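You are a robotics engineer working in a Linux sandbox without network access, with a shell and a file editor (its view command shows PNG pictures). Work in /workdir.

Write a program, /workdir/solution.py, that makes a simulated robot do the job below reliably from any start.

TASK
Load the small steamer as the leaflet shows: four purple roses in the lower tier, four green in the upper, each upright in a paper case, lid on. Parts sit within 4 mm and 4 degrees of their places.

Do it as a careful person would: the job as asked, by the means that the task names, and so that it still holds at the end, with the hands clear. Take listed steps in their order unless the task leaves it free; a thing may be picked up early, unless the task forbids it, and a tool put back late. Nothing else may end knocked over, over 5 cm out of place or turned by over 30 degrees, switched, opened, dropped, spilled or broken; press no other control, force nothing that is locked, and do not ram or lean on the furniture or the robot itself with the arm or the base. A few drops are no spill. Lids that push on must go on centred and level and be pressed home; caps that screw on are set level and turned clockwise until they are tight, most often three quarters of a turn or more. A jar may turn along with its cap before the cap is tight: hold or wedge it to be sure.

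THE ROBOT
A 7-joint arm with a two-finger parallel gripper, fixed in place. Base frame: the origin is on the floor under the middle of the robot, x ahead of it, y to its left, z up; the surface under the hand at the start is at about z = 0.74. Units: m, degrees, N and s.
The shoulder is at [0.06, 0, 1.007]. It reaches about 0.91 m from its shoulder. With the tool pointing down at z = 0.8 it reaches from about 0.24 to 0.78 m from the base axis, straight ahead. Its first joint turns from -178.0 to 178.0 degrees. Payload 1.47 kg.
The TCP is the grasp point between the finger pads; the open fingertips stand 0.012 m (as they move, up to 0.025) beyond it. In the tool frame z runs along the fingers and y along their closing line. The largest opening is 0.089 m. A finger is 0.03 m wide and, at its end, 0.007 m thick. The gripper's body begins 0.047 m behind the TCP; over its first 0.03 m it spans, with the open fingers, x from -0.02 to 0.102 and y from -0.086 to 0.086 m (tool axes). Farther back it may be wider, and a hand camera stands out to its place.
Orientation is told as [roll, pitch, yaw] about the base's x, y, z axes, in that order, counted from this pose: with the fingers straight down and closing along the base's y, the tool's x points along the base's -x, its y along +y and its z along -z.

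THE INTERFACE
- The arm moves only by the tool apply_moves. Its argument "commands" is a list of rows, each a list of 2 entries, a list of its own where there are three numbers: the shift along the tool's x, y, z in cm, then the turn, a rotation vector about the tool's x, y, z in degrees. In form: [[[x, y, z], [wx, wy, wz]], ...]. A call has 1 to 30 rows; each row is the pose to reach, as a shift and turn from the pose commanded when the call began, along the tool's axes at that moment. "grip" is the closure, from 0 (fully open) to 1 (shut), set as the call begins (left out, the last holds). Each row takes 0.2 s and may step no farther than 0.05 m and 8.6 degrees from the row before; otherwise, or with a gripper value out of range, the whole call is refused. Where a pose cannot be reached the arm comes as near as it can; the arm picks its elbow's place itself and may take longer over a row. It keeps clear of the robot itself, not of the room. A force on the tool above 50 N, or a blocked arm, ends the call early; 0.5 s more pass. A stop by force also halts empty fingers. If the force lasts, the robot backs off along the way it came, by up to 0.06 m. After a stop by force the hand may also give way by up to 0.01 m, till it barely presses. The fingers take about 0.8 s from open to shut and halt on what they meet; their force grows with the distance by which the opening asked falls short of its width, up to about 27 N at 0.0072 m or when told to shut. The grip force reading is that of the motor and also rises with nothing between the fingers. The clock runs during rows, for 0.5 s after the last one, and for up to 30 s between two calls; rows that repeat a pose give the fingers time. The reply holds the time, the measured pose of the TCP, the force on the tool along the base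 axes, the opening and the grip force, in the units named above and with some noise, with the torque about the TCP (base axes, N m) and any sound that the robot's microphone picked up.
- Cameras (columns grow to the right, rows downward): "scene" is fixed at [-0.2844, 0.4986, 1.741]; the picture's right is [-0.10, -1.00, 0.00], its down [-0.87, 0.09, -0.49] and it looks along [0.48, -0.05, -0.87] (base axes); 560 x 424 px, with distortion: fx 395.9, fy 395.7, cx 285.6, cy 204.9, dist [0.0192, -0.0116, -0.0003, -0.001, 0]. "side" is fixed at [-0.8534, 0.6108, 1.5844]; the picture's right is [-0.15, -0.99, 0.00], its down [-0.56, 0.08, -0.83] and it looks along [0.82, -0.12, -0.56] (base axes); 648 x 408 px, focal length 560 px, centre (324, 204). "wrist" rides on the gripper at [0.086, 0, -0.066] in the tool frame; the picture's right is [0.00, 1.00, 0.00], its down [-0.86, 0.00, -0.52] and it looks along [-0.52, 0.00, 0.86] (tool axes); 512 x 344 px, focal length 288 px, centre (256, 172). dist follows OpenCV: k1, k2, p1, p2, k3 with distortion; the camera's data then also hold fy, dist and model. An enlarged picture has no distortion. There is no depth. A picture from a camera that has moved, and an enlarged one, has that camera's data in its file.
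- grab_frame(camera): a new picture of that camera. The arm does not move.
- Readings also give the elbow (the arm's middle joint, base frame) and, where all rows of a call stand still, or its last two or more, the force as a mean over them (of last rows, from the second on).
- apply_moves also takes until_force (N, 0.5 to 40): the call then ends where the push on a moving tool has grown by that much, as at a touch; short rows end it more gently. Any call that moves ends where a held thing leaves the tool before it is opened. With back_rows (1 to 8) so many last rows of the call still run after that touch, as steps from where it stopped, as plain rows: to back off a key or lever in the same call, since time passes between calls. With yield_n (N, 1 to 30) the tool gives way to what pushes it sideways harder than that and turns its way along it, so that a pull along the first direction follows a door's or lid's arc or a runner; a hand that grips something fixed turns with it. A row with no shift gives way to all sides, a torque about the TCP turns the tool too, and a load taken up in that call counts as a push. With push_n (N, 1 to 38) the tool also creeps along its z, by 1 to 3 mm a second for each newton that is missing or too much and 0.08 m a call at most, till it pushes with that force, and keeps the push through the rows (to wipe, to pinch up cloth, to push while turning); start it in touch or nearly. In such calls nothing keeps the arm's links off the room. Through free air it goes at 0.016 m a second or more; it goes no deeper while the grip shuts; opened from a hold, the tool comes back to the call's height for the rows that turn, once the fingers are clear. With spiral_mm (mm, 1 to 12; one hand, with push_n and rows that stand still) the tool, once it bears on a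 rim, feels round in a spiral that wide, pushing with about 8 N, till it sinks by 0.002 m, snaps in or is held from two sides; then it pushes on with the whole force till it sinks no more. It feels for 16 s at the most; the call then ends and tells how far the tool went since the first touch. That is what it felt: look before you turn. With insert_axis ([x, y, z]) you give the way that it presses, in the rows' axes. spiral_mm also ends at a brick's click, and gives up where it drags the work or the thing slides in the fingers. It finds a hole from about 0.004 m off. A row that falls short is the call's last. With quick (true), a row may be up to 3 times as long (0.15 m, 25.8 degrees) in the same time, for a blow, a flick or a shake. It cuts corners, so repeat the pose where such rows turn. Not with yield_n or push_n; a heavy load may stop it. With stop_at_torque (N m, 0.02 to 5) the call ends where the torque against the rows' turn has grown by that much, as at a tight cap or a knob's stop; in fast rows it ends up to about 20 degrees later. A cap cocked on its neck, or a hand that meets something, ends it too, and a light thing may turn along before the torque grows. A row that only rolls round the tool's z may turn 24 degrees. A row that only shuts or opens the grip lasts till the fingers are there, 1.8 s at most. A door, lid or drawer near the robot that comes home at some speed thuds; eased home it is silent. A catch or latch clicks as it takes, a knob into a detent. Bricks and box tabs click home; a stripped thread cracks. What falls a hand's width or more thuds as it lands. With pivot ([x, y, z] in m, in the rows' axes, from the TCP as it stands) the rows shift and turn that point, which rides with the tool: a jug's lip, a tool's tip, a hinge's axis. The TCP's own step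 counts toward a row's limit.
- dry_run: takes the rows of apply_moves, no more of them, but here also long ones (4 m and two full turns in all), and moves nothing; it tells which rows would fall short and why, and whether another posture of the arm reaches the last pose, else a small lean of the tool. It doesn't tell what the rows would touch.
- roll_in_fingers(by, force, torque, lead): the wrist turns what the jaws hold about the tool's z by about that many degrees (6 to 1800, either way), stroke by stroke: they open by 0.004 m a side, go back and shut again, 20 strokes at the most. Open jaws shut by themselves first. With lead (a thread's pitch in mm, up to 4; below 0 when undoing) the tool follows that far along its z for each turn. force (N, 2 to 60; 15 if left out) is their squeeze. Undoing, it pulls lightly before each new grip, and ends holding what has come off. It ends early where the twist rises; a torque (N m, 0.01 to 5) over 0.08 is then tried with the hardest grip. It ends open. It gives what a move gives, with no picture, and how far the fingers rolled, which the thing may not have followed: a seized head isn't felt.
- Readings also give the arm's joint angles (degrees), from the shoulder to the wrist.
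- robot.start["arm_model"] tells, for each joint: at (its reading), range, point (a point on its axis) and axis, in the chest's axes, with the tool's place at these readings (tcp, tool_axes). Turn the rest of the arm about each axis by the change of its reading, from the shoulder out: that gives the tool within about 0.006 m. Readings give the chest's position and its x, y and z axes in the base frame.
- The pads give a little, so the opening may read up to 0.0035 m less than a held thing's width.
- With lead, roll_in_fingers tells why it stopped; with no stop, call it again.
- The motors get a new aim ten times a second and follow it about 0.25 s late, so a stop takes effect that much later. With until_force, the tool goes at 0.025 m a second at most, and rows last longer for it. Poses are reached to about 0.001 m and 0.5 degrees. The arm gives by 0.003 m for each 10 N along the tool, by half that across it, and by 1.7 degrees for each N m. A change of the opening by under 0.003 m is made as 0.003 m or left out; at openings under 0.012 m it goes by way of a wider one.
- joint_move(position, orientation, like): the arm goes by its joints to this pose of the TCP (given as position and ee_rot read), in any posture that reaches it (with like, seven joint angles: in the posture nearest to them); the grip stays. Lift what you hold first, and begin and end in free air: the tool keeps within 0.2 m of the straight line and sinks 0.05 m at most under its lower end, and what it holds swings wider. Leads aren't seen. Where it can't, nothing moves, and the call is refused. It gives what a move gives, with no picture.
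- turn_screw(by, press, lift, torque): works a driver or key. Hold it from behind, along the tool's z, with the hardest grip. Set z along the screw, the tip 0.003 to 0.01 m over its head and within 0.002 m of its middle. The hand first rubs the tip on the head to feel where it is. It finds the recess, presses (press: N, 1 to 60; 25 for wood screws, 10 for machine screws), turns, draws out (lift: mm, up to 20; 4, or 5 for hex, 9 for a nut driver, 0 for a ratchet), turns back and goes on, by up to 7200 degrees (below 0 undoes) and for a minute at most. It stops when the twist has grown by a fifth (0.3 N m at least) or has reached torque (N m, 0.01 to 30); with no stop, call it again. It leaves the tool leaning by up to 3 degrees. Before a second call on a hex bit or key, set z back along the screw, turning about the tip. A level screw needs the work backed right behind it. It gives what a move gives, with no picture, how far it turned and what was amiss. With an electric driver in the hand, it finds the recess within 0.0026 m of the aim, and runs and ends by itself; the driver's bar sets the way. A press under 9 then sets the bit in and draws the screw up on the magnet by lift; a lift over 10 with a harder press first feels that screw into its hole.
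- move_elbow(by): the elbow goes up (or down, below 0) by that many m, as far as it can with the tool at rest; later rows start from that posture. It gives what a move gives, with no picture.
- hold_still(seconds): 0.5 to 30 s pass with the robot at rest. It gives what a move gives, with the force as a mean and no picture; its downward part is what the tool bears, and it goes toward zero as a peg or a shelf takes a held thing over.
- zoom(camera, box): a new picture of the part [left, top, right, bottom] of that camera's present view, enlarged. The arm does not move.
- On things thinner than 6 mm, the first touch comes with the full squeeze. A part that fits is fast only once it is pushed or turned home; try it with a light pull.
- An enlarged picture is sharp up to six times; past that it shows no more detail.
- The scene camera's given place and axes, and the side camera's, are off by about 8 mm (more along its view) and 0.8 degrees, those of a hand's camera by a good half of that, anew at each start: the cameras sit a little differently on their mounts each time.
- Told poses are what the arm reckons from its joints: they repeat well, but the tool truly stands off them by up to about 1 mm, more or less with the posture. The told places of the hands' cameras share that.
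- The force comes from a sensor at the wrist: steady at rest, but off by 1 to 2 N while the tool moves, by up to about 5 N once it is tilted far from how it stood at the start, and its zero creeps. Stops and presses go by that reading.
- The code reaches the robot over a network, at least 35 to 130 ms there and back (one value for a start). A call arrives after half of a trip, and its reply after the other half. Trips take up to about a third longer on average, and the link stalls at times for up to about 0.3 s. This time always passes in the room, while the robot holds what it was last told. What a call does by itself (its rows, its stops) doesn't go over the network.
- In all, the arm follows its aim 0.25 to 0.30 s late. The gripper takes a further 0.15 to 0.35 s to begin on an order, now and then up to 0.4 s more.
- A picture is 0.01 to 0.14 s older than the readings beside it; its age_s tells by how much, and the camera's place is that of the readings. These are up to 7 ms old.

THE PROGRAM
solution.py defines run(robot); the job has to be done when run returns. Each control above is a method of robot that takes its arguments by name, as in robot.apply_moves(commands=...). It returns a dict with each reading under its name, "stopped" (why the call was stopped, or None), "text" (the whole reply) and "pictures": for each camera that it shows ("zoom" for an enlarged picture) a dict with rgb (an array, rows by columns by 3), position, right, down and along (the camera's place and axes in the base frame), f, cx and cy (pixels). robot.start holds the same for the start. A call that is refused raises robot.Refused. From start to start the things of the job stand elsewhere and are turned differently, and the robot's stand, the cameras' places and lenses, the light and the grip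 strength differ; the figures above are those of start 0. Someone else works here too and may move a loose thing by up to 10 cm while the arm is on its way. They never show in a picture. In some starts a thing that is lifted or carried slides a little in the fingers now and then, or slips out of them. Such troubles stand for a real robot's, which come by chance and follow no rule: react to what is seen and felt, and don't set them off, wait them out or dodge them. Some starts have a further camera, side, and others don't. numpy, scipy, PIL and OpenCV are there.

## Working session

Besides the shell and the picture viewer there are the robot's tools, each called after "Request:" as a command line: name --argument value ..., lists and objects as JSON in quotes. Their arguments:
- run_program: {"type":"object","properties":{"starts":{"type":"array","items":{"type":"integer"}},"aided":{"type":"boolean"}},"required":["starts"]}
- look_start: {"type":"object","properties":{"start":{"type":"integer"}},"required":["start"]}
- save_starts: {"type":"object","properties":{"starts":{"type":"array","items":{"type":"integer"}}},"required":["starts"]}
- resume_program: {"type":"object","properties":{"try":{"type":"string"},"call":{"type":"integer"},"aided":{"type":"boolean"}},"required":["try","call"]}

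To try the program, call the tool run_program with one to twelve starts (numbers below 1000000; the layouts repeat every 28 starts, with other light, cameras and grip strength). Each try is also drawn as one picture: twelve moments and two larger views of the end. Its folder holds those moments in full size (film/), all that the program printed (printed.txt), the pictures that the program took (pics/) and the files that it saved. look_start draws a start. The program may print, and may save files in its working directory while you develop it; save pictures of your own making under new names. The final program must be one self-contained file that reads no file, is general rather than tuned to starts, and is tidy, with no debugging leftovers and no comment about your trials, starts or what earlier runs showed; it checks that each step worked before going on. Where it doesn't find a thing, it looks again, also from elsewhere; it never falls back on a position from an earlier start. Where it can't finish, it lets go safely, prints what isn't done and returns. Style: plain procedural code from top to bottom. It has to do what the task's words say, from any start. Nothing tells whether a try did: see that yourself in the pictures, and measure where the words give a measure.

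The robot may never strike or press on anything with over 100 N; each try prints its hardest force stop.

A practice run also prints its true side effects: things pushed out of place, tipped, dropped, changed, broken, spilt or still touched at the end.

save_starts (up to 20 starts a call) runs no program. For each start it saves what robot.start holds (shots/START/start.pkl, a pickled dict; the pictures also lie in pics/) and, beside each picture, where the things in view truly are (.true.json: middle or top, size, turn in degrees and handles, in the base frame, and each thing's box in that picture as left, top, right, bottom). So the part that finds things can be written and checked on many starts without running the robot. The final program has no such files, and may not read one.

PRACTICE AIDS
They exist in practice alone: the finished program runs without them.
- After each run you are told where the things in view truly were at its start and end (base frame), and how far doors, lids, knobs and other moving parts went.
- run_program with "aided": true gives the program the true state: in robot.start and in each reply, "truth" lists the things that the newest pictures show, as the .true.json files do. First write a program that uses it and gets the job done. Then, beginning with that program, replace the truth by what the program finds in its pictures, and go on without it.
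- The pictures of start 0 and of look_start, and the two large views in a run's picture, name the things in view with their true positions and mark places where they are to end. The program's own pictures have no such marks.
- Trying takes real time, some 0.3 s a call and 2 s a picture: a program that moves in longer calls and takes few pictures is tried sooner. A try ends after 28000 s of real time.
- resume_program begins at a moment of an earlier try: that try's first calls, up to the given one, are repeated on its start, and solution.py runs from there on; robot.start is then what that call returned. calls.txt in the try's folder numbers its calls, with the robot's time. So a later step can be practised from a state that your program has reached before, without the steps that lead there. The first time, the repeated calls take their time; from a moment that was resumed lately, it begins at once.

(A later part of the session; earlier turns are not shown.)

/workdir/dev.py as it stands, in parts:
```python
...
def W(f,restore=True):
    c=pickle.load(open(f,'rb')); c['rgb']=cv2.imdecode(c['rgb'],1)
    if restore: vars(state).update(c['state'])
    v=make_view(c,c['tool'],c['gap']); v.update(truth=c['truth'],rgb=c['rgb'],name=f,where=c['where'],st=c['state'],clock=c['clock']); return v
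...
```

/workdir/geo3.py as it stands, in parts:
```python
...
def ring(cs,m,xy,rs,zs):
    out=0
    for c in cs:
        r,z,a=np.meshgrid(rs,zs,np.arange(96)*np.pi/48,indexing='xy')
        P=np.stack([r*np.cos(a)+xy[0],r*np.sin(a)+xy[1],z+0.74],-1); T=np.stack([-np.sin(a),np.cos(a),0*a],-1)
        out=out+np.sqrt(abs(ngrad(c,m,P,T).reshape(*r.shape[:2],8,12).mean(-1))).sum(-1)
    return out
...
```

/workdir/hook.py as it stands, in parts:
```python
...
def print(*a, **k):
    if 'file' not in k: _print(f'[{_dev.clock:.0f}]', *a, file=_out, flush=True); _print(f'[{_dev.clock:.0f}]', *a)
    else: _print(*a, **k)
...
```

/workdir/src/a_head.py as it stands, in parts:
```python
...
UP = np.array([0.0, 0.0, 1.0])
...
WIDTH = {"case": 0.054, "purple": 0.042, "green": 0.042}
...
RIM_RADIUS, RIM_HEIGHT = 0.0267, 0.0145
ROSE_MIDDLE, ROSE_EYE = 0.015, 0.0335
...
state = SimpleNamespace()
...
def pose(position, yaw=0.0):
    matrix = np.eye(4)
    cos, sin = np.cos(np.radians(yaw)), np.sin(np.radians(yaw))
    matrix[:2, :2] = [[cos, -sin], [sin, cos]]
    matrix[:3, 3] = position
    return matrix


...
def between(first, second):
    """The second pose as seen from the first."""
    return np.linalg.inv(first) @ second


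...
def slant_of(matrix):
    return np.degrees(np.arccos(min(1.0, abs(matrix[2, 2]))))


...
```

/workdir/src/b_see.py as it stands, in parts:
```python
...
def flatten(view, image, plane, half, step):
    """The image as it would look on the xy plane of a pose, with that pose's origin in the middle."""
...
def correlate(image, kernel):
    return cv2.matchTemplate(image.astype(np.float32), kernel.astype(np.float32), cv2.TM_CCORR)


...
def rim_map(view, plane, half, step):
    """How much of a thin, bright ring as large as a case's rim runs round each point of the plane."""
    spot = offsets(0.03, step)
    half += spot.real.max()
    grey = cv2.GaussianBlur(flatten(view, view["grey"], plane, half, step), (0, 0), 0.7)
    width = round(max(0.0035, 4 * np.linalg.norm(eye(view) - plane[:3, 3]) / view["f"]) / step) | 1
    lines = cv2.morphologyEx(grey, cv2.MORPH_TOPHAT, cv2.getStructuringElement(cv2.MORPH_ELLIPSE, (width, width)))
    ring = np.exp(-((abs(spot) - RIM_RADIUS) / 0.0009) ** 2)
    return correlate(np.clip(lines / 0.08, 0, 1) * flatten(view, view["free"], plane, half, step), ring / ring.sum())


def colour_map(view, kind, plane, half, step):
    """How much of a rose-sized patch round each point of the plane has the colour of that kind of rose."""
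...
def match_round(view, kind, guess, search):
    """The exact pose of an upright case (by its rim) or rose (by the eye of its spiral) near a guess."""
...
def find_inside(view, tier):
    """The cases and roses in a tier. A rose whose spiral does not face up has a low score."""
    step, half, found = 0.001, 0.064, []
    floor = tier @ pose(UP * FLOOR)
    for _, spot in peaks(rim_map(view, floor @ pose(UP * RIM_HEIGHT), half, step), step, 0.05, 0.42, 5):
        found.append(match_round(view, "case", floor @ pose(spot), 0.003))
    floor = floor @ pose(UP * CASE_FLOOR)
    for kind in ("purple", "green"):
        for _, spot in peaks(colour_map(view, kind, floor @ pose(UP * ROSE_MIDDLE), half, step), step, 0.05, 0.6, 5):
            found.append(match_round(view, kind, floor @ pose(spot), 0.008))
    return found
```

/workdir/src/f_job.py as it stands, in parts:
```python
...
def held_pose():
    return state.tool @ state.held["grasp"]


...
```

```bash
cd /workdir && cat src/f_job.py
```

```text
# ---------------------------------------------------------------- handling

def others(*things):
    """Everything that the hand has to keep clear of, but for these things."""
    return [other for other in state.things + state.stack + state.inside if not any(other is thing for thing in things)]


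def held_pose():
    return state.tool @ state.held["grasp"]


def check_hold(view=None):
    """Make sure that the thing taken up is still between the fingers."""
    if not state.held:
        return
    kind = state.held["kind"]
    if kind in WIDTH:
        holding = match_round(view or look(), kind, held_pose(), 0.012)["score"] > MATCH
    else:
        holding = state.gap > {"tier": 0.0012, "lid": 0.015}[kind]
    if not holding:
        state.doubts += [state.held["from"][:3, 3]]
        state.held = None
        raise Trouble("the " + NAMES[kind] + " is not in the hand")


def grasp(thing, tool, grip):
    """Go down round a thing and close the fingers on it."""
    settle(shifted(tool, UP * (state.tool[2, 3] - tool[2, 3])))
    if lower(tool) > 0.002:
        state.doubts.append(thing["pose"][:3, 3])
        raise Trouble("something is in the way of the fingers")
    set_gap(CLOSED[thing["kind"]])
    state.held = {"kind": thing["kind"], "grasp": np.linalg.inv(grip), "from": thing["pose"]}
    state.inside = [other for other in state.inside if other is not thing]
    forget(thing)


def release():
    set_gap(LOOSE[state.held["kind"]])
    state.held = None
    rise()


def put_down(tool):
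    """Set what is held down gently, with the hand at this pose."""
    travel(shifted(tool, UP * 0.04))
    lower(tool)
    thing = {"kind": state.held["kind"], "pose": held_pose(), "score": 0.0}
    release()
    if thing["pose"][2, 3] < TABLE + 0.02:
        state.things.append(dict(thing, pose=pose([*thing["pose"][:2, 3], TABLE], yaw_of(thing["pose"]))))


# ---------------------------------------------------------------- tiers and lid

def square_grips(kind):
    """The ways to hold a tier (by a plain wall) or the lid (by its knob), as (cost, tool in its frame)."""
    if kind == "lid":
        return [((tilt / 25) ** 2, hand_pose(UP * 0.052, heading, tilt) @ pose([0, 0, -fingertip(0.03)]))
                for heading, tilt in product(range(0, 360, 15), (0, 8, 15, 22))]
    wall = (WALL_IN + WALL_OUT) / 2
    return [((tilt / 25) ** 2, hand_pose([0, side * wall, HEIGHT[kind] - 0.005], heading, tilt))
            for side, heading, tilt in product((1, -1), (0, 180), (0, 8, 15, 22, 30))]


def leaned_on_wall(tier, grip):
    """The pinch on a tier's wall, leaned across that wall as far as the arm's reach demands."""
    for lean in sorted(range(-25, 26), key=abs):
        tool = tier @ pose(grip[:3, 3]) @ turn([lean, 0, 0]) @ pose(-grip[:3, 3]) @ grip
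        if wrist(tool)[0] < REACH - 0.005:
            break
    return tool


def plan_square(thing, seat):
    """The best grip, the hand's pose for taking the thing, and the seat as the thing is to be turned."""
    kind, plans = thing["kind"], []
    for cost, grip in square_grips(kind):
        tool = within_reach(thing["pose"] @ grip) if kind == "lid" else leaned_on_wall(thing["pose"], grip)
        cost += (step_between(thing["pose"] @ grip, tool)[1] ** 2).sum() / 50
        cost += strain(tool, LOOSE[kind], [other for other in others(thing) if not covers(thing, other)])
        for yaw in range(0, 360, 90 if kind == "lid" else 180):
            turned = seat @ pose([0, 0, 0], yaw)
            plans.append((cost + strain(turned @ grip, LOOSE[kind], []), grip, tool, turned))
    cost, *plan = min(plans, key=lambda plan: plan[0])
    if cost == np.inf:
        raise Trouble("there is no way to take the " + kind)
    return plan


def take_square(thing, seat):
    """Pick up a tier or the lid. Gives the seat, turned as suits the grip."""
    kind = thing["kind"]
    grip, tool, seat = plan_square(thing, seat)
    travel(shifted(tool, UP * 0.055), LOOSE[kind])
    view = look()
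    seen = fit_edges([view], kind, thing["pose"], 0.012)
    if seen["score"] < 0.2 or apart(seen["pose"], thing["pose"]) > 0.005:
        raise Trouble("the " + kind + " has moved")
    if kind == "tier":
        seen = fit_holes(view, seen["pose"])
    grasp(thing, seen["pose"] @ between(thing["pose"], tool), grip)
    move(shifted(state.tool, UP * 0.03))
    check_hold()
    return seat


def seat_square(seat):
    """Carry the held tier or lid to its seat and set it in."""
    travel(shifted(seat, UP * 0.03) @ np.linalg.inv(state.held["grasp"]))
    view = look()
    check_hold()
    if state.held["kind"] == "tier":
        seen = fit_holes(view, held_pose(), level=False)
        if seen["score"] < 8:
            raise Trouble("the tier has shifted in the fingers")
        state.held["grasp"] = between(state.tool, seen["pose"])
    tool = seat @ np.linalg.inv(state.held["grasp"])
    settle(shifted(tool, UP * 0.016))
    if lower(shifted(tool, -UP * 0.001), 5) > 0.014:
        raise Trouble("something is in the way on the steamer")
    release()


def seat_on(part):
    return shifted(part["pose"], UP * (HEIGHT[part["kind"]] - NESTING))


def stack_tier():
    tier = locate("tier")
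    if len(state.stack) > 1:
        inspect()
    else:
        state.things, state.stack = state.things + state.stack, []
        measure(locate("pan"))
        state.stack = [locate("pan")]
        forget(*state.stack)
    measure(tier)
    seat = seat_on(state.stack[-1])
    for _ in range(4):
        seat = take_square(tier, seat)
        seat_square(seat)
        tier = fit_holes(look_at(seat[:3, 3] + UP * FLOOR, distance=0.22), seat, level=False)
        print("tier", tier["score"], between(seat, tier["pose"])[:3, 3] * 1000, slant_of(tier["pose"]))
        if tier["score"] >= 20 and slant_of(tier["pose"]) < 1.8 and tier["pose"][2, 3] < seat[2, 3] + 0.0035:
            state.stack.append(dict(tier, pose=pose([*tier["pose"][:2, 3], seat[2, 3]], yaw_of(tier["pose"]))))
            state.inside = []
            return
        seat = shifted(seat, 0.03 * tier["pose"][:3, 2] * [1, 1, 0])
    raise Trouble("the tier does not sit level")


def put_lid():
    lid = locate("lid")
    inspect()
    measure(lid)
    seat = take_square(lid, seat_on(state.stack[-1]))
    seat_square(seat)
    state.stack.append({"kind": "lid", "pose": seat})
    views = [look_at(seat[:3, 3] + UP * 0.02, heading, tilt=25) for heading in (-45, 45)]
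    seen = fit_edges(views, "lid", seat, 0.008, 0.012)
    print("lid", seen["score"], between(seat, seen["pose"])[:3, 3] * 1000)


# ---------------------------------------------------------------- cases and roses

def inspect():
    """Look into the top tier: where it stands, and what stands in it."""
    tier = state.stack[-1]
    view = look_at(tier["pose"][:3, 3] + UP * FLOOR, distance=0.22)
    seen = fit_holes(view, tier["pose"])
    if seen["score"] < 8:
        raise Trouble("the tier is not where it was")
    tier["pose"] = seen["pose"]
    state.inside = find_inside(view, tier["pose"])


def slots():
    """The four places in the top tier, the farthest first."""
    places = [state.stack[-1]["pose"] @ pose([x, y, FLOOR]) for x, y in product((SLOT, -SLOT), repeat=2)]
    return sorted(places, key=lambda place: -radius(place[:3, 3]))


def standing_at(spot, kind):
    """The thing of that kind which stands at a place in the tier, if any."""
    return next((thing for thing in state.inside if thing["kind"] == kind and apart(thing["pose"], spot) < 0.025), None)


def release_spot(kind, spot, grip):
    """Where a thing is let go: a rose a little above its case, so that the fingers clear the rim."""
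    lowest = carry_points(grip, hand_points(0.04))[:, 2].min()
    return spot if kind == "case" or spot[2, 3] == TABLE else shifted(spot, UP * (HEIGHT["case"] + 0.001 - lowest))


def plan_round(things, spot):
    """Which of the things to bring to the spot, and how: (thing, grip, taking pose, placing pose), or None."""
    kind = things[0]["kind"]
    around = [other for other in others() if apart(other["pose"], spot) > 0.025 or other["kind"] not in WIDTH]
    endings = []
    for cost, grip in round_grips(kind):
        effort, tool = best_heading(release_spot(kind, spot, grip), grip, LOOSE[kind], around)
        if effort < np.inf:
            endings.append((cost + effort, grip, tool))
    plans = []
    for thing, (cost, grip, placing) in product(things, endings):
        effort, taking = best_heading(thing["pose"], grip, WIDE[kind], others(thing))
        plans.append((cost + effort - 25 * radius(thing["pose"][:3, 3]), thing, grip, taking, placing))
    cost, *plan = min(plans, key=lambda plan: plan[0], default=[np.inf])
    return plan if cost < np.inf else None


def take_round(thing, grip, tool):
    kind = thing["kind"]
    travel(shifted(tool, UP * 0.045), WIDE[kind])
    seen = match_round(look(), kind, thing["pose"], 0.012)
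    if seen["score"] < MATCH:
        state.doubts.append(thing["pose"][:3, 3])
        raise Trouble("the " + NAMES[kind] + " has moved")
    tool = shifted(tool, (seen["pose"] - thing["pose"])[:3, 3])
    thing["pose"] = seen["pose"]
    grasp(thing, tool, grip)
    move(shifted(state.tool, UP * 0.03))
    check_hold()


def set_round(tool):
    """Carry the held case or rose over the tier, aim by the tier's holes and set it down."""
    tier = state.stack[-1]["pose"]
    spot = between(tier, tool @ state.held["grasp"])
    travel(raised(tool, safe_level()))
    view = look()
    check_hold(view)
    seen = fit_holes(view, tier)
    if seen["score"] >= 8:
        tier = seen["pose"]
    held = match_round(view, state.held["kind"], held_pose(), 0.012)
    state.held["grasp"] = between(state.tool, held["pose"])
    tool = shifted(tool, (tier @ spot - tool @ state.held["grasp"])[:3, 3])
    settle(raised(tool, safe_level() - 0.018))
    if lower(tool, 3) > 0.012:
        raise Trouble("something is in the way in the tier")
    release()


def free_spot():
    """A clear place on the table, within easy reach, where something stood before."""
    spots = [pose([*seen[:2, 3], TABLE]) for seen in state.seen]
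    ring = np.array([[0.03 * np.cos(angle), 0.03 * np.sin(angle), 0] for angle in np.arange(0, 6.3, 0.5)])
    return max(spots, key=lambda spot: min([0.05] + [distance_to(thing, carry_points(spot, ring)) for thing in others()])
               - 0.1 * abs(radius(spot[:3, 3]) - 0.55))


def bring(kind, spot):
    """Bring a case or a rose from the table to a place in the tier."""
    locate(kind)
    plan = plan_round(known(kind), spot)
    if plan:
        take_round(*plan[:3])
        return set_round(plan[3])
    plan = plan_round(known(kind), free_spot())
    if not plan:
        forget(*known(kind))
        raise Trouble("there is no way to take a " + NAMES[kind])
    take_round(*plan[:3])
    put_down(plan[3])


def shift_case(case, by):
    """Move a case in the tier a little, with the rose that may be in it."""
    around = [other for other in others() if apart(other["pose"], case["pose"]) > 0.025 or other["kind"] not in WIDTH]
    plans = [(*best_heading(case["pose"], grip, SNUG, around), cost, grip) for cost, grip in round_grips("case")]
    effort, tool, _, grip = min(plans, key=lambda plan: plan[0] + plan[2])
    if effort == np.inf:
        raise Trouble("there is no room to move a paper case in the tier")
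    travel(raised(tool, safe_level()), SNUG)
    seen = match_round(look(), "case", case["pose"], 0.005)
    if seen["score"] > MATCH:
        tool = shifted(tool, (seen["pose"] - case["pose"])[:3, 3])
    grasp(case, tool, grip)
    settle(shifted(tool, by + UP * 0.004))
    lower(shifted(tool, by), 3)
    release()


def next_chore(colour, tolerance):
    """What has to be done next in the top tier, as a function and its arguments, or None."""
    for kind in ("case", colour):
        for spot in slots():
            case, rose = standing_at(spot, "case"), standing_at(spot, colour)
            if not standing_at(spot, kind):
                aim = spot if kind == "case" else shifted(spot, 0.5 * (case["pose"] - spot)[:3, 3])
                return bring, kind, aim
            errors = np.array([(thing["pose"] - spot)[:3, 3] * [1, 1, 0] for thing in (case, rose) if thing])
            if np.linalg.norm(errors, axis=1).max() > tolerance and np.linalg.norm(errors.mean(0)) > tolerance / 2:
                return shift_case, case, -errors.mean(0)
    return None


def fill(colour):
    """Put four cases and then four roses into the top tier, and put right what stands amiss."""
    for count in range(24):
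        inspect()
        chore = next_chore(colour, 0.0025 if count < 16 else 0.0034)
        if not chore:
            return
        persist(*chore, tries=1)
    raise Trouble("the tier does not get filled")


# ---------------------------------------------------------------- the job

def recover():
    """Put back what the hand holds, go up, and look again where something went amiss."""
    if state.held:
        put_down(state.held["from"] @ np.linalg.inv(state.held["grasp"]))
    rise()
    if abs(state.joints[2]) > 70 or abs(state.joints[4]) > 100:
        take_posture()
    while state.doubts:
        look_again(state.doubts.pop())


def persist(step, *arguments, tries=5):
    """Carry out a step, starting it anew when something goes wrong. Tells whether it worked."""
    for _ in range(tries):
        try:
            step(*arguments)
            return True
        except Trouble as trouble:
            print("Setback:", trouble)
        recover()
    return False


def run(robot):
    vars(state).update(robot=robot, mount=np.eye(4), held=None, things=[], stack=[], inside=[],
                       seen=[], shades=[], doubts=[])
    note(robot.start)
    take_posture()
    steps = [("measuring the camera", calibrate), ("finding the things", search, ALL_THINGS),
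             ("the lower tier", stack_tier), ("the purple roses", fill, "purple"),
             ("the upper tier", stack_tier), ("the green roses", fill, "green"), ("the lid", put_lid)]
    while steps and persist(*steps[0][1:]):
        steps.pop(0)
    take_posture()
    print("Not done: " + ", ".join(step[0] for step in steps) if steps else "The steamer is loaded.")
```

```bash
cd /workdir && ls runs | tail -12; ls runs/022_start13 | head -20; cat dev.py show.py; ls; ls shots | tr '\n' ' '
```

```text
019_start13
019_start23
019_start3
020_start23
020_start3
020_start41
021_start22
021_start3
021_start8
022_start13
022_start3
022_start8
calls.txt
film
film.png
log.txt
pics
printed.txt
solution.py
view000.pkl
view001.pkl
view002.pkl
view003.pkl
view004.pkl
view005.pkl
view006.pkl
view007.pkl
view008.pkl
view009.pkl
view010.pkl
view011.pkl
view012.pkl
import glob,pickle,json,sys,time,numpy as np,cv2
src=''.join(open(f).read() for f in sorted(glob.glob('/workdir/src/*.py')))
exec(compile(src,'sol','exec'),globals())
np.set_printoptions(precision=2,suppress=True,linewidth=200)
def setm(m):
    state.mount=pose(m[:3])@turn(np.degrees(m[3:6]))
def V(f):
    c=pickle.load(open(f,'rb')); T=pose(c['tp']); T[:3,:3]=c['tR']
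    v=make_view(c,T,c['gap']); v['truth']=c['truth']; v['rgb']=c['rgb']; v['name']=f; return v
def white(vs):
    state.white=np.median(np.concatenate([v['colour'][v['grey']>np.median(v['grey'])][::20] for v in vs]),0)
def alltruth(vs):
    d={}
    for v in vs:
        for t in v['truth'] or []: d[(t['name'],*np.round(t['centre'],2))]=t
    return list(d.values())
KN={'case':'case','purple':'purple','green':'green','tier':'tier','pan':'pan'}
def old():
    for d in sorted(glob.glob('runs/009*')):
        state.mount=pickle.load(open(d+'/M.pk','rb')); vs=[V(f) for f in sorted(glob.glob(d+'/s*.pkl'))]; white(vs); yield d,vs
def W(f,restore=True):
    c=pickle.load(open(f,'rb')); c['rgb']=cv2.imdecode(c['rgb'],1)
    if restore: vars(state).update(c['state'])
    v=make_view(c,c['tool'],c['gap']); v.update(truth=c['truth'],rgb=c['rgb'],name=f,where=c['where'],st=c['state'],clock=c['clock']); return v
def views(d,pat=''):
    for f in sorted(glob.glob(d+'/view*.pkl')):
        if pat in pickle.load(open(f,'rb'))['where']: yield W(f)
def sheet(ims,cols=4,out='v/t.png',scale=1):
    ims=[np.ascontiguousarray(i) for i in ims]; ims+=[0*ims[0]]*(-len(ims)%cols)
    im=np.vstack([np.hstack(ims[i:i+cols]) for i in range(0,len(ims),cols)]); cv2.imwrite(out,cv2.resize(im,None,fx=scale,fy=scale,interpolation=cv2.INTER_AREA))
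def pic(v,txt=''):
    im=v['rgb'][:,:,::-1].copy(); cv2.putText(im,v['name'][-7:-4]+' '+v['where'][-30:]+' '+txt,(2,12),0,0.45,(0,0,255),1); return im
def draw(v,im,P,kind,col=(0,255,0)):
    if kind in WIDTH:
        a=np.linspace(0,6.28,30); r,z=(RIM_RADIUS,RIM_HEIGHT) if kind=='case' else (0.021,0.01)
        cv2.polylines(im,[np.round(project(v,carry_points(P,np.c_[r*np.cos(a),r*np.sin(a),0*a+z]))*16).astype(np.int32)],True,col,1,cv2.LINE_AA,4)
    else:
        for e in project(v,carry_points(P,edges_of(kind))): cv2.line(im,*[tuple(np.round(p*16).astype(int).clip(-30000,30000).tolist()) for p in e],col,1,cv2.LINE_AA,4)
    return im
from dev import *
d=sys.argv[1]; ims=[]
for a in sys.argv[2:]:
    if a[0].isdigit() and '_' in a: d='runs/'+a; continue
    ims+=[pic(W(f'{d}/view{int(a):03d}.pkl'))] if a.isdigit() else [pic(v) for v in views(d,a)]
sheet(ims,4 if len(ims)>6 else 3,scale=1 if len(ims)<=12 else 0.75)
__pycache__
build.sh
crops.py
dev.py
exp.py
geo.py
geo2.py
geo3.py
hook.py
lay.py
leaf.py
lib0.py
m3.pk
mont.py
pics
runs
shots
show.py
sm.py
solution.py
src
start0
t1.py
t2.py
t3.py
t4.py
t5.py
t6.py
t7.py
t8.py
tile.py
tri.py
v
0 1 10 11 12 13 14 15 16 17 18 19 2 20 21 22 23 24 25 26 27 3 4 5 6 7 8 9 
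```

View /workdir/start0/pics/000_scene.png

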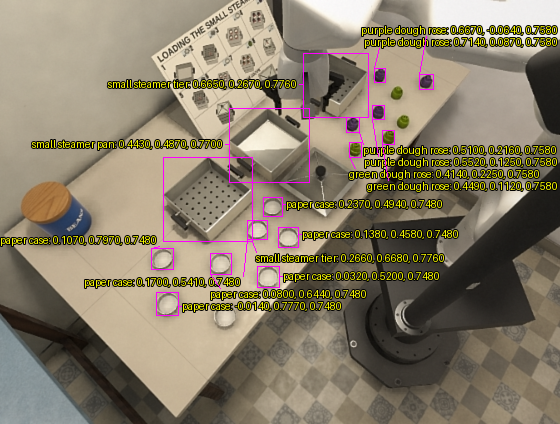

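```bash
cd /workdir && cat runs/022_start8/printed.txt | head -40; grep -E "RELEASE|inside|Setback" runs/022_start8/log.txt | cut -c1-220 | head -70
```

```text
[140] tier 43 [-0.65  0.3   0.38] 0.14910314485385281
[532] tier 47 [ 0.08 -1.58  0.92] 0.25244055636247664
[557] Setback: the paper case is not in the hand
[941] Setback: the paper case has moved
[951] Setback: there is no room to move a paper case in the tier
[953] Setback: there is no room to move a paper case in the tier
[954] Setback: there is no room to move a paper case in the tier
[956] Setback: there is no room to move a paper case in the tier
[958] Setback: there is no room to move a paper case in the tier
[959] Setback: there is no room to move a paper case in the tier
[1021] Setback: the paper case has moved
[1031] Setback: there is no room to move a paper case in the tier
[1032] Setback: there is no room to move a paper case in the tier
[1034] Setback: there is no room to move a paper case in the tier
[1036] Setback: there is no room to move a paper case in the tier
[1038] Setback: there is no room to move a paper case in the tier
[1039] Setback: there is no room to move a paper case in the tier
[1039] Setback: the tier does not get filled
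[1041] Setback: there is no room to move a paper case in the tier
[1042] Setback: there is no room to move a paper case in the tier
[1044] Setback: there is no room to move a paper case in the tier
[1108] Setback: the paper case has moved
[1118] Setback: there is no room to move a paper case in the tier
[1120] Setback: there is no room to move a paper case in the tier
[1121] Setback: there is no room to move a paper case in the tier
[1123] Setback: there is no room to move a paper case in the tier
[1124] Setback: there is no room to move a paper case in the tier
[1126] Setback: there is no room to move a paper case in the tier
[1128] Setback: there is no room to move a paper case in the tier
[1129] Setback: there is no room to move a paper case in the tier
[1131] Setback: there is no room to move a paper case in the tier
[1132] Setback: there is no room to move a paper case in the tier
[1134] Setback: there is no room to move a paper case in the tier
[1135] Setback: there is no room to move a paper case in the tier
[1180] Setback: there is no way to take a paper case
[1185] Setback: there is no room to move a paper case in the tier
[1249] Setback: the paper case has moved
[1317] Setback: there is no way to take a paper case
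[1321] Setback: there is no room to move a paper case in the tier
[1323] Setback: there is no room to move a paper case in the tier
inside  |  |  |  0
[178] RELEASE case model [ 0.2  0.1 -0.1] before 0.49 [0.3 0.4] after 0.59 [0.3 0.4]
inside c0.78 [ 0.6 -0.7] |  |  |  1
[217] RELEASE case model [ 0.6 -0.3  0.5] before 0.47 [ 0.4 -0.9] after 0.52 [0.6 0.1]
inside c0.77 [ 0.6 -0.8] | c0.76 [-0.9  1.2] |  |  2
[258] RELEASE case model [-0.8 -0.9  0.2] before 0.46 [-0.9 -0.8] after 0.54 [-1.  -0.4]
inside c0.77 [ 0.7 -0.9] | c0.76 [-0.9  1.1] | c0.70 [ 2.1 -0.3] |  3
[302] RELEASE case model [-0.7 -1.2 -0.2] before 0.47 [-0.6 -1. ] after 0.57 [-0.4 -1.1]
inside c0.77 [ 0.6 -0.8] | c0.77 [-0.9  1. ] | c0.68 [ 1.9 -0.3] | c0.72 [1.3 1.3] 4
[346] RELEASE purple model [ 0.4 -0.2 13.9] before 0.61 [-0.3  0.6] after 0.67 [0.3 0.1]
inside c0.64 [ 1.6 -0.5] p0.68 [-0.2 -0.4] | c0.75 [-1.   1.1] | c0.71 [ 1.8 -0.4] | c0.68 [1.5 1.3] 5
[384] RELEASE purple model [-0.4 -0.5 13.4] before 0.63 [ 0.5 -0.4] after 0.62 [-1.3 -0.9]
inside c0.65 [ 1.7 -0.4] p0.68 [-0.  -0.3] | c0.63 [-0.7  1.3] p0.66 [-0.8  0.8] | c0.68 [ 1.8 -0.2] | c0.72 [1.3 1.4] 6
[421] RELEASE purple model [ 0.4 -0.5 10.4] before 0.43 [ 0.6 -0.3] after 0.51 [ 0.5 -1.1]
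inside c0.66 [ 1.8 -0.5] p0.67 [0.  0.1] | c0.65 [-0.8  1.3] p0.66 [-0.5  0.9] | c0.61 [ 2.1 -0.5] p0.59 [ 0.  -0.7] | c0.71 [1.3 1.5] 7
[456] RELEASE purple model [-0.6 -0.   8.8] before 0.32 [1.4 1.9] after 0.41 [1.9 2.8]
inside c0.67 [ 1.6 -0.5] p0.66 [-0.1 -0.3] | c0.64 [-0.8  1.3] p0.68 [-0.9  0.6] | c0.64 [ 1.9 -0.6] p0.56 [ 0.  -0.5] | c0.69 [1.2 1.4] p0.60 [1.9 2. ] 8
[482] RELEASE case model [-1.2 -1.1  0.1] before 0.40 [-2.1 -1.5] after 0.49 [-2.  -1.7]
inside c0.64 [ 1.7 -0.5] p0.67 [-0.  -0.3] | c0.65 [-0.8  1.2] p0.67 [-1.1  0.9] | c0.65 [ 1.9 -0.5] p0.62 [-0.1 -0.8] | c0.68 [-0.4  0.5] p0.62 [0.5 1.2] 8
inside c0.63 [ 1.7 -0.4] p0.66 [-0.  -0.4] | p0.67 [-0.7  1. ] | c0.65 [ 2.  -0.4] p0.60 [-0.3 -0.8] | c0.72 [-0.4  0.6] p0.60 [0.6 1.1] 7
inside  |  |  |  0
[557] Setback: the paper case is not in the hand
inside  |  |  |  0
[600] RELEASE case model [-0.2 -0.4  0.7] before 0.43 [-0.3 -0.3] after 0.51 [-0.5 -0.3]
inside c0.77 [ 0.1 -1.7] |  |  |  1
[638] RELEASE case model [ 0.2 -0.5  0.6] before 0.44 [ 0.1 -1.1] after 0.49 [ 0.3 -0.9]
inside c0.75 [ 0.1 -1.8] | c0.76 [-1.2  0.3] |  |  2
[676] RELEASE case model [-0.4 -1.1  0.5] before 0.43 [ 0.4 -1. ] after 0.50 [-0.1 -0.8]
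inside c0.73 [ 0.1 -1.9] | c0.74 [-1.2  0.2] | c0.69 [ 2.8 -0.3] |  3
[704] RELEASE case model [-1.2 -0.6  0.2] before 0.41 [-2.1 -0.7] after 0.50 [-2.  -0.5]
inside c0.79 [ 0.1 -1.8] | c0.75 [-1.3  0.3] | c0.69 [0.5 0.4] |  3
[746] RELEASE case model [ 0.5 -2.2 -0.2] before 0.43 [0.3 0. ] after 0.50 [-0.1 -0. ]
inside c0.77 [ 0.1 -1.9] | c0.77 [-1.2  0.2] | c0.68 [0.4 0.3] | c0.70 [1.8 2. ] 4
[774] RELEASE case model [-1.  -1.3  0.8] before 0.39 [-1.6 -1.5] after 0.43 [-1.9 -2.9]
inside c0.69 [-0.  -1.9] | c0.69 [-1.3  0.2] | c0.68 [0.5 0.3] | c0.67 [0.  0.2] 4
[816] RELEASE green model [-0.2 -0.9 13.6] before 0.57 [-0.2 -1.3] after 0.61 [-1.5 -0.2]
inside c0.68 [-1.1 -1.3] g0.64 [-1.4 -0.4] | c0.76 [-1.2  0.3] | c0.70 [0.5 0.3] | c0.68 [0.2 0.2] 5
[853] RELEASE green model [-1.2 -1.1 13.1] before 0.54 [ 0.1 -1.1] after 0.61 [-0.2 -0.5]
inside c0.70 [-1.  -1.3] g0.64 [-1.4 -0.4] | c0.70 [-1.1  0.8] g0.69 [-0.6  1.5] | c0.69 [0.5 0.3] | c0.68 [0.1 0.2] 6
[893] RELEASE green model [-0.9 -0.4  9.3] before 0.46 [-1.4 -1.6] after 0.31 [-6.1 -6.5]
inside c0.70 [-1.  -1.4] g0.63 [-1.5 -0.5] | g0.70 [-0.6  1.5] | c0.72 [-5.1 -6.8] g0.60 [-7.6 -8.3] | c0.71 [0.  0.2] 6
[941] Setback: the paper case has moved
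inside c0.72 [-1.1 -1.4] g0.62 [-1.6 -0.4] | c0.65 [-1.1  0.8] g0.69 [-0.7  1.5] | c0.74 [-5.1 -7. ] g0.61 [-8.1 -8.2] | c0.67 [0.1 0.1] 7
[951] Setback: there is no room to move a paper case in the tier
inside c0.64 [-1.  -1.3] g0.63 [-1.5 -0.2] | c0.63 [-1.1  0.8] g0.69 [-0.6  1.6] | c0.78 [-5.1 -6.8] g0.64 [-7.8 -8.1] | c0.70 [0.1 0.1] 7
[953] Setback: there is no room to move a paper case in the tier
inside c0.64 [-1.1 -1.2] g0.66 [-1.5 -0.5] | c0.59 [-1.2  0.8] g0.69 [-0.6  1.5] | c0.70 [-5.1 -6.9] g0.62 [-8.1 -8. ] | c0.65 [0.1 0.3] 7
[954] Setback: there is no room to move a paper case in the tier
inside c0.71 [-1.1 -1.4] g0.64 [-1.6 -0.4] | c0.64 [-1.2  0.8] g0.69 [-0.7  1.4] | c0.73 [-5.1 -7. ] g0.56 [-7.6 -8.4] | c0.69 [0.1 0.1] 7
[956] Setback: there is no room to move a paper case in the tier
inside c0.71 [-1.1 -1.3] g0.64 [-1.5 -0.4] | c0.66 [-1.2  0.8] g0.69 [-0.7  1.5] | c0.72 [-5.2 -6.9] g0.61 [-7.7 -8.3] | c0.65 [0.2 0.1] 7
[958] Setback: there is no room to move a paper case in the tier
inside c0.68 [-1.1 -1.3] g0.66 [-1.5 -0.4] | c0.65 [-1.2  0.8] g0.69 [-0.7  1.4] | c0.73 [-5.1 -6.8] g0.60 [-7.8 -8. ] | c0.65 [0.1 0.1] 7
[959] Setback: there is no room to move a paper case in the tier
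inside c0.69 [-1.1 -1.3] g0.63 [-1.4 -0.4] | g0.69 [-0.6  1.5] | c0.72 [-5.1 -7. ] g0.61 [-7.9 -8.5] | c0.70 [0.2 0.1] 6
[1021] Setback: the paper case has moved
inside c0.68 [-1.1 -1.4] g0.66 [-1.6 -0.4] | c0.66 [-1.3  0.7] g0.69 [-0.6  1.5] | c0.71 [-5.1 -6.9] g0.61 [-8.  -8.5] | c0.67 [ 0.  -0.1] 7
[1031] Setback: there is no room to move a paper case in the tier
inside c0.69 [-1.1 -1.3] g0.63 [-1.5 -0.4] | c0.63 [-1.2  0.8] g0.68 [-0.6  1.5] | c0.73 [-5.3 -6.8] g0.59 [-7.9 -8.2] | c0.72 [-0.   0.2] 7
[1032] Setback: there is no room to move a paper case in the tier
inside c0.68 [-1.1 -1.4] g0.63 [-1.4 -0.3] | c0.64 [-1.2  0.8] g0.69 [-0.7  1.6] | c0.71 [-5.1 -6.8] g0.62 [-7.6 -8.2] | c0.66 [0.2 0.1] 7
[1034] Setback: there is no room to move a paper case in the tier
inside c0.66 [-1.1 -1.3] g0.64 [-1.6 -0.4] | c0.63 [-1.2  0.8] g0.69 [-0.6  1.5] | c0.73 [-5.2 -6.8] g0.59 [-7.8 -8. ] | c0.67 [0.  0.2] 7
[1036] Setback: there is no room to move a paper case in the tier
inside c0.67 [-1.1 -1.4] g0.63 [-1.5 -0.6] | c0.63 [-1.2  0.8] g0.69 [-0.8  1.6] | c0.73 [-5.1 -6.9] g0.61 [-7.6 -8.2] | c0.66 [0.1 0.1] 7
[1038] Setback: there is no room to move a paper case in the tier
inside c0.71 [-1.1 -1.4] g0.65 [-1.6 -0.4] | c0.69 [-1.2  0.8] g0.67 [-0.6  1.4] | c0.71 [-5.1 -6.8] g0.63 [-8.1 -8.3] | c0.71 [0.1 0.1] 7
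[1039] Setback: there is no room to move a paper case in the tier
[1039] Setback: the tier does not get filled
inside c0.70 [-1.2 -1.2] g0.63 [-1.6 -0.3] | c0.64 [-1.2  0.9] g0.68 [-0.6  1.6] | c0.73 [-5.3 -6.7] g0.64 [-7.7 -8.2] | c0.65 [0.1 0.3] 7
```

```bash
cd /workdir && cat runs/022_start13/printed.txt | head -40; grep -E "RELEASE|inside|Setback" runs/022_start13/log.txt | cut -c1-220 | head -70
```

```text
[219] tier 39 [0.1  1.86 0.21] 0.31060361390086605
[503] Setback: something is in the way in the tier
[572] Setback: something is in the way of the fingers
[713] tier 46 [ 0.89 -0.95  0.74] 0.4700491536442335
[1084] Setback: the lid is not where it was
[1099] Setback: the lid is not where it was
[1114] Setback: the lid is not where it was
[1128] Setback: the lid is not where it was
[1143] Setback: the lid is not where it was
[1147] Not done: the lid
[1147] end; real 1468 views 189
inside  |  |  |  0
[256] RELEASE case model [0.6 0.1 0.2] before 0.51 [1.  0.1] after 0.57 [0.8 0.3]
inside c0.72 [ 2.  -1.6] |  |  |  1
[274] RELEASE case model [0.3 0.8 0.7] before 0.49 [0.4 2.3] after 0.55 [1.6 2.1]
inside c0.72 [1.4 0.6] |  |  |  1
[313] RELEASE case model [-0.1  0.9 -0.1] before 0.47 [0.  0.6] after 0.52 [0.3 0.5]
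inside c0.74 [1.4 0.7] | c0.74 [-1.4  1.1] |  |  2
[353] RELEASE case model [-1.6 -0.5  0.9] before 0.39 [-1.1 -0.1] after 0.48 [-1.4 -1.1]
inside c0.75 [1.5 0.7] | c0.75 [-1.4  1. ] | c0.69 [1.9 0.6] |  3
[394] RELEASE case model [-0.2  0.1  0.5] before 0.41 [ 0.1 -0.2] after 0.46 [ 0.3 -0.3]
inside c0.73 [1.4 0.8] | c0.75 [-1.3  1.2] | c0.71 [1.8 0.4] | c0.73 [0.4 3. ] 4
[424] RELEASE case model [-0.1 -2.6  0. ] before 0.43 [ 0.5 -3. ] after 0.53 [ 0.9 -2.4]
inside c0.71 [1.3 0.7] | c0.76 [-1.5  1.1] | c0.70 [1.8 0.6] | c0.79 [0.7 0.7] 4
[470] RELEASE purple model [-0.8  0.6 12.1] before 0.49 [-0.4  1.1] after 0.56 [-0.6  0. ]
inside p0.65 [ 0.4 -0.7] | c0.77 [-1.5  1. ] | c0.68 [1.8 0.4] | c0.82 [0.6 0.7] 4
[503] Setback: something is in the way in the tier
[519] RELEASE case model [-387.8   39.2  -64. ] before 0.38 [-391.1   39.4] after 0.61 [-387.8   39.2]
inside c0.62 [1.4 0.9] p0.66 [ 0.7 -0.5] | c0.76 [-1.3  1.1] | c0.71 [1.8 0.4] | c0.78 [0.8 0.6] 5
[558] RELEASE purple model [-0.1  0.7 12.3] before 0.49 [0.5 0.2] after 0.57 [-0.4  0.8]
inside c0.43 [7.1 3.5] p0.66 [ 0.6 -0.4] | c0.68 [-1.7  0.9] p0.66 [-1.   0.8] | c0.70 [1.8 0.4] | c0.75 [0.8 0.8] 6
[572] Setback: something is in the way of the fingers
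inside c0.63 [2.5 1.3] p0.63 [1.9 0.1] | c0.72 [-1.5  0.9] p0.66 [-0.9  1. ] | c0.68 [1.8 0.5] | c0.70 [1.  0.7] 6
[594] RELEASE case model [-0.9  1.6  0.1] before 0.47 [-1.2  1.7] after 0.60 [-1.   1.8]
inside c0.62 [0.1 0.8] p0.67 [-0.7 -0.3] | c0.71 [-1.6  1. ] p0.67 [-0.9  1.1] | c0.71 [1.9 0.5] | c0.75 [0.9 1. ] 6
[632] RELEASE purple model [ 0.3 -0.8 10.7] before 0.53 [ 0.2 -0.7] after 0.54 [ 0.4 -1.2]
inside c0.62 [0.  0.7] p0.65 [-0.6 -0.3] | c0.68 [-1.6  0.9] p0.68 [-0.9  0.9] | c0.67 [ 1.8 -0.3] p0.60 [-0.2 -0.7] | c0.77 [0.8 0.7] 7
[664] RELEASE purple model [ 0.7 -0.4  8.8] before 0.40 [0.4 0.4] after 0.49 [ 0.6 -0. ]
inside c0.63 [0.  0.8] p0.66 [-0.7 -0.3] | c0.74 [-1.6  0.8] p0.68 [-1.1  1.1] | c0.67 [ 1.7 -0.2] p0.62 [-0.3 -0.3] | c0.70 [0.4 0.8] p0.60 [-0.2 -0.6] 8
inside c0.62 [-0.   0.7] p0.65 [-0.9 -0.3] | c0.73 [-1.6  0.9] p0.67 [-0.9  1. ] | c0.68 [ 1.7 -0.3] p0.63 [-0.4 -0.4] | c0.72 [0.4 0.8] p0.62 [-0.2 -0.9] 8
inside  |  |  |  0
[750] RELEASE case model [-1.9 -0.7  0.3] before 0.49 [-2.1 -1.2] after 0.59 [-2.2 -1.2]
inside c0.75 [-0.9 -2.5] |  |  |  1
[769] RELEASE case model [-1.6  0.9  0.2] before 0.50 [-1.5  1.9] after 0.60 [-1.6  1.4]
inside c0.75 [-0.5 -0.1] |  |  |  1
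[812] RELEASE case model [ 0.2 -0.1  0.2] before 0.48 [ 0.3 -0.2] after 0.53 [ 0.6 -0.2]
inside c0.76 [-0.5  0. ] | c0.79 [-1.5  0.5] |  |  2
[852] RELEASE case model [-0.7 -2.   0.3] before 0.43 [-0.8 -2.1] after 0.52 [-0.9 -2.1]
inside c0.74 [-0.6  0. ] | c0.78 [-1.6  0.5] | c0.65 [ 2.  -0.1] |  3
[890] RELEASE case model [-0.7 -1.   0.8] before 0.37 [-0.1 -1.2] after 0.44 [ 0.1 -1.3]
inside c0.76 [-0.6 -0. ] | c0.76 [-1.6  0.5] | c0.66 [ 2.  -0.1] | c0.69 [0.4 2.3] 4
[934] RELEASE green model [-1.2 -0.8 11.5] before 0.56 [-1.6  0.1] after 0.59 [-3.  -0.5]
inside c0.66 [-0.7 -0.3] g0.67 [-1.9 -1. ] | c0.79 [-1.6  0.4] | c0.68 [ 2.1 -0.2] | c0.68 [0.5 2.4] 5
[973] RELEASE green model [-1.6  0.4 12.2] before 0.44 [-1.   0.1] after 0.53 [-2.5  0.3]
inside c0.65 [-0.7 -0.1] g0.70 [-1.8 -0.7] | c0.71 [-1.7  0.5] g0.69 [-2.4  1.1] | c0.67 [ 2.  -0.1] | c0.67 [0.4 2.3] 6
[994] RELEASE case model [ 0.7 -0.8  1. ] before 0.48 [ 1.  -0.8] after 0.57 [ 1.2 -0.7]
inside c0.64 [-0.7 -0.2] g0.64 [-1.8 -0.8] | c0.68 [-0.2 -0. ] g0.70 [-1.4 -0.1] | c0.68 [ 2.1 -0.1] | c0.65 [0.4 2.3] 6
[1032] RELEASE green model [ 0.7 -1.1 10.9] before 0.50 [ 0.1 -1. ] after 0.48 [ 0.3 -1.1]
inside c0.64 [-0.7 -0.2] g0.65 [-1.7 -0.8] | c0.69 [-0.2 -0.1] g0.68 [-1.2  0. ] | c0.61 [ 2.4 -0.5] g0.53 [ 0.6 -0.7] | c0.69 [0.4 2.4] 7
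[1070] RELEASE green model [0.6 0.5 9.5] before 0.41 [0.5 0.7] after 0.51 [ 0.6 -0.3]
inside c0.65 [-0.8 -0.2] g0.66 [-1.8 -0.9] | c0.67 [-0.3  0. ] g0.67 [-1.1  0.2] | c0.61 [ 2.4 -0.6] g0.52 [ 0.6 -0.9] | c0.70 [-0.1  1.7] g0.58 [-0.8 -0.8] 8
inside g0.66 [-1.7 -0.9] | c0.67 [-0.2 -0. ] g0.69 [-1.3 -0.2] | c0.64 [ 2.4 -0.5] g0.53 [ 0.6 -0.9] | c0.71 [0.  1.6] g0.60 [-0.5 -0.7] 7
[1084] Setback: the lid is not where it was
inside c0.62 [-0.7 -0.1] g0.67 [-1.8 -0.8] | c0.70 [-0.2  0. ] g0.68 [-1.1  0.1] | c0.63 [ 2.4 -0.6] g0.55 [ 0.6 -0.7] | c0.67 [0.  1.7] g0.58 [-0.2 -1. ] 8
[1099] Setback: the lid is not where it was
inside c0.66 [-0.7 -0.2] g0.65 [-1.7 -0.7] | c0.69 [-0.2 -0. ] g0.71 [-1.3 -0.2] | c0.62 [ 2.3 -0.5] g0.54 [ 0.7 -1.1] | c0.70 [-0.1  1.7] g0.59 [-0.5 -1. ] 8
[1114] Setback: the lid is not where it was
inside c0.63 [-0.8 -0.1] g0.65 [-1.9 -0.7] | c0.66 [-0.3  0. ] g0.70 [-1.2  0.1] | c0.62 [ 2.2 -0.5] g0.54 [ 0.7 -0.4] | c0.66 [-0.1  1.8] g0.57 [-0.6 -0.8] 8
[1128] Setback: the lid is not where it was
inside c0.65 [-0.7 -0.1] g0.67 [-1.9 -0.8] | c0.69 [-0.2  0.1] g0.69 [-0.9  0.4] | c0.63 [ 2.5 -0.6] g0.55 [ 0.5 -0.6] | c0.68 [0.  1.7] g0.57 [ 0.2 -0.8] 8
[1143] Setback: the lid is not where it was
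```

```bash
cd /workdir && python - <<'E'
import re
s=open('src/b_see.py').read()
s=s.replace('''    ring = np.exp(-((abs(spot) - RIM_RADIUS) / 0.0009) ** 2)
    return correlate(np.clip(lines / 0.08, 0, 1) * flatten(view, view["free"], plane, half, step), ring / ring.sum())
''','''    ring = np.exp(-((abs(spot) - RIM_RADIUS) / 0.0009) ** 2)
    free = flatten(view, view["free"], plane, half, step)
    return correlate(np.clip(lines / 0.08, 0, 1) * free, ring) / np.maximum(correlate(free, ring), 0.6 * ring.sum())
''')
s=s.replace("step, half, found = 0.001, 0.064, []","step, half, found = 0.0005, 0.064, []")
open('src/b_see.py','w').write(s)
E
cat > t9.py <<'E'
from dev import *
for d in sys.argv[1:]:
    print(d)
    for f in sorted(glob.glob(d+'/view*.pkl')):
        c=pickle.load(open(f,'rb'))
        if not c['state']['held'] or c['state']['held']['kind'] not in WIDTH or 'release' in c['where']: continue
        v=W(f); state.tool=v['tool']; k=state.held['kind']; P=held_pose(); m=match_round(v,k,P,0.012)
        g=state.held['grasp']
        col=colour_map(v,k,P@pose(UP*ROSE_MIDDLE),0.012,0.001).max() if k!='case' else 0
        print(f[-7:-4],c['where'][-28:].ljust(28),k.ljust(6),f"{m['score']:.2f} {col:.2f}",'shift',(between(P,m['pose'])[:2,3]*1000).round(1),'tilt',round(slant_of(g)),'gap',c['gap'],c['state']['squeeze'])
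E
python t9.py runs/022_start8 runs/022_start13
```

```text
runs/022_start8
026 /bring/take_round/check_hold case   0.53 0.00 shift [ 0.8 -0.3] tilt 32 gap 0.0532 3.7
027 fill/bring/set_round         case   0.66 0.00 shift [ 0.2 -0. ] tilt 32 gap 0.0532 3.9
032 /bring/take_round/check_hold case   0.54 0.00 shift [-0.1 -0.4] tilt 20 gap 0.0548 7.4
033 fill/bring/set_round         case   0.79 0.00 shift [ 0.  -0.4] tilt 20 gap 0.0548 8.0
038 /bring/take_round/check_hold case   0.56 0.00 shift [ 0.3 -0.5] tilt 10 gap 0.0543 7.1
039 fill/bring/set_round         case   0.74 0.00 shift [-1.1  0. ] tilt 10 gap 0.0543 7.2
044 /bring/take_round/check_hold case   0.61 0.00 shift [-0.4 -0.4] tilt 10 gap 0.0524 1.8
045 fill/bring/set_round         case   0.54 0.00 shift [-1.3 -0.4] tilt 10 gap 0.0524 1.5
050 /bring/take_round/check_hold purple 0.59 0.81 shift [ 0.5 -0.7] tilt 20 gap 0.0385 1.3
051 fill/bring/set_round         purple 0.55 0.81 shift [ 0.  -0.4] tilt 20 gap 0.0385 1.5
056 /bring/take_round/check_hold purple 0.60 0.81 shift [ 0.9 -0.5] tilt 20 gap 0.0385 1.2
057 fill/bring/set_round         purple 0.59 0.79 shift [ 1.3 -0.4] tilt 20 gap 0.0385 0.8
062 /bring/take_round/check_hold purple 0.43 0.81 shift [ 1.8 -0.7] tilt 5 gap 0.0385 1.5
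063 fill/bring/set_round         purple 0.47 0.84 shift [ 1.7 -0.8] tilt 5 gap 0.0385 1.1
068 /bring/take_round/check_hold purple 0.39 0.82 shift [11.7  0.5] tilt 0 gap 0.0381 2.1
069 fill/bring/set_round         purple 0.38 0.82 shift [-1.8  1.5] tilt 0 gap 0.0381 2.0
085 /bring/take_round/check_hold case   0.60 0.00 shift [-0.5 -0.4] tilt 20 gap 0.0543 7.6
086 round/travel/move/check_hold case   0.11 0.00 shift [11.3 -2.8] tilt 20 gap 0.0508 0.0
090 /bring/take_round/check_hold case   0.75 0.00 shift [ 0.  -0.5] tilt 20 gap 0.0528 3.4
091 fill/bring/set_round         case   0.76 0.00 shift [ 0.4 -0.3] tilt 20 gap 0.0528 3.5
096 /bring/take_round/check_hold case   0.71 0.00 shift [ 0.3 -0.8] tilt 20 gap 0.0548 8.1
097 fill/bring/set_round         case   0.76 0.00 shift [ 0.3 -0.2] tilt 20 gap 0.0548 8.0
102 /bring/take_round/check_hold case   0.47 0.00 shift [ 0.4 -0.2] tilt 5 gap 0.0539 7.3
103 fill/bring/set_round         case   0.72 0.00 shift [-0.9 -0.3] tilt 5 gap 0.0539 7.0
112 /bring/take_round/check_hold case   0.58 0.00 shift [-0.5 -0.8] tilt 5 gap 0.0537 7.0
113 fill/bring/set_round         case   0.52 0.00 shift [ 0.5 -0. ] tilt 5 gap 0.0528 3.5
122 /bring/take_round/check_hold green  0.61 0.81 shift [ 0.  -0.7] tilt 20 gap 0.0387 1.6
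123 fill/bring/set_round         green  0.55 0.81 shift [-0.  -0.6] tilt 20 gap 0.0387 1.4
128 /bring/take_round/check_hold green  0.46 0.77 shift [-0.9  0.9] tilt 20 gap 0.0385 1.7
129 fill/bring/set_round         green  0.47 0.76 shift [-0.9 -0.8] tilt 20 gap 0.0385 1.2
134 g/take_round/move/check_hold green  0.48 0.82 shift [10.4 -0.3] tilt 0 gap 0.0385 2.0
135 /bring/take_round/check_hold green  0.46 0.82 shift [10.6 -0.2] tilt 0 gap 0.0381 0.9
136 fill/bring/set_round         green  0.48 0.80 shift [10.   0.1] tilt 0 gap 0.0381 0.8
runs/022_start13
039 /bring/take_round/check_hold case   0.61 0.00 shift [-0.4 -0.2] tilt 20 gap 0.0544 6.5
040 fill/bring/set_round         case   0.78 0.00 shift [-0.7  0.5] tilt 20 gap 0.0544 6.9
049 /bring/take_round/check_hold case   0.77 0.00 shift [-0.2  0.3] tilt 32 gap 0.054 3.8
050 fill/bring/set_round         case   0.76 0.00 shift [-0.3  0.5] tilt 32 gap 0.054 3.7
055 /bring/take_round/check_hold case   0.71 0.00 shift [-0.5  0.2] tilt 15 gap 0.0548 6.8
056 fill/bring/set_round         case   0.73 0.00 shift [-0.7  0.3] tilt 15 gap 0.0548 6.4
061 /bring/take_round/check_hold case   0.67 0.00 shift [-0.8  0.5] tilt 20 gap 0.054 4.1
062 fill/bring/set_round         case   0.78 0.00 shift [-0.8  0.2] tilt 20 gap 0.054 3.9
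071 /bring/take_round/check_hold purple 0.56 0.82 shift [0.6 0.7] tilt 10 gap 0.0389 1.6
072 fill/bring/set_round         purple 0.46 0.82 shift [1.2 0.6] tilt 10 gap 0.0389 1.6
077 /bring/take_round/check_hold case   0.60 0.00 shift [-0.6  0. ] tilt 15 gap 0.0536 3.5
078 fill/bring/set_round         case   0.81 0.00 shift [-0.6  0.4] tilt 15 gap 0.0536 3.4
083 /bring/take_round/check_hold purple 0.52 0.85 shift [0.  0.6] tilt 10 gap 0.0389 1.1
084 fill/bring/set_round         purple 0.51 0.83 shift [-0.2  0.6] tilt 10 gap 0.0389 1.1
096 /bring/take_round/check_hold purple 0.55 0.80 shift [ 0.2 -0.8] tilt 5 gap 0.0389 1.9
097 fill/bring/set_round         purple 0.54 0.82 shift [-0.1 -0.9] tilt 5 gap 0.0389 1.2
102 /bring/take_round/check_hold purple 0.48 0.83 shift [ 0.8 -0.2] tilt 0 gap 0.0384 1.4
103 fill/bring/set_round         purple 0.46 0.82 shift [ 0.7 -0.9] tilt 0 gap 0.0384 1.2
115 /bring/take_round/check_hold case   0.61 0.00 shift [-0.4  0.1] tilt 15 gap 0.0548 6.3
116 fill/bring/set_round         case   0.79 0.00 shift [0.1 0.3] tilt 15 gap 0.0548 7.0
125 /bring/take_round/check_hold case   0.80 0.00 shift [-1.5 -0.1] tilt 20 gap 0.0532 2.8
126 fill/bring/set_round         case   0.77 0.00 shift [-1.6  0.5] tilt 20 gap 0.0532 3.6
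131 /bring/take_round/check_hold case   0.70 0.00 shift [-0.5  0.7] tilt 15 gap 0.054 3.8
132 fill/bring/set_round         case   0.73 0.00 shift [-0.8  0.3] tilt 15 gap 0.054 3.8
137 /bring/take_round/check_hold case   0.63 0.00 shift [-0.6  0.3] tilt 20 gap 0.0544 4.7
138 fill/bring/set_round         case   0.72 0.00 shift [-0.8 -0.3] tilt 20 gap 0.0544 4.3
143 /bring/take_round/check_hold green  0.50 0.76 shift [ 1.  -0.9] tilt 10 gap 0.0389 1.2
144 fill/bring/set_round         green  0.53 0.78 shift [ 1. -1.] tilt 10 gap 0.0389 1.9
149 /bring/take_round/check_hold green  0.43 0.77 shift [0.1 0.7] tilt 10 gap 0.0384 1.4
150 fill/bring/set_round         green  0.49 0.77 shift [-0.1  0.9] tilt 10 gap 0.0384 1.1
159 /bring/take_round/check_hold green  0.50 0.81 shift [0.3 0.7] tilt 5 gap 0.0384 1.1
160 fill/bring/set_round         green  0.50 0.79 shift [0.9 0.1] tilt 5 gap 0.0384 1.2
165 /bring/take_round/check_hold green  0.41 0.80 shift [ 1.7 -0.5] tilt 0 gap 0.0384 2.0
166 fill/bring/set_round         green  0.49 0.79 shift [ 2.1 -0.9] tilt 0 gap 0.0384 2.0
```

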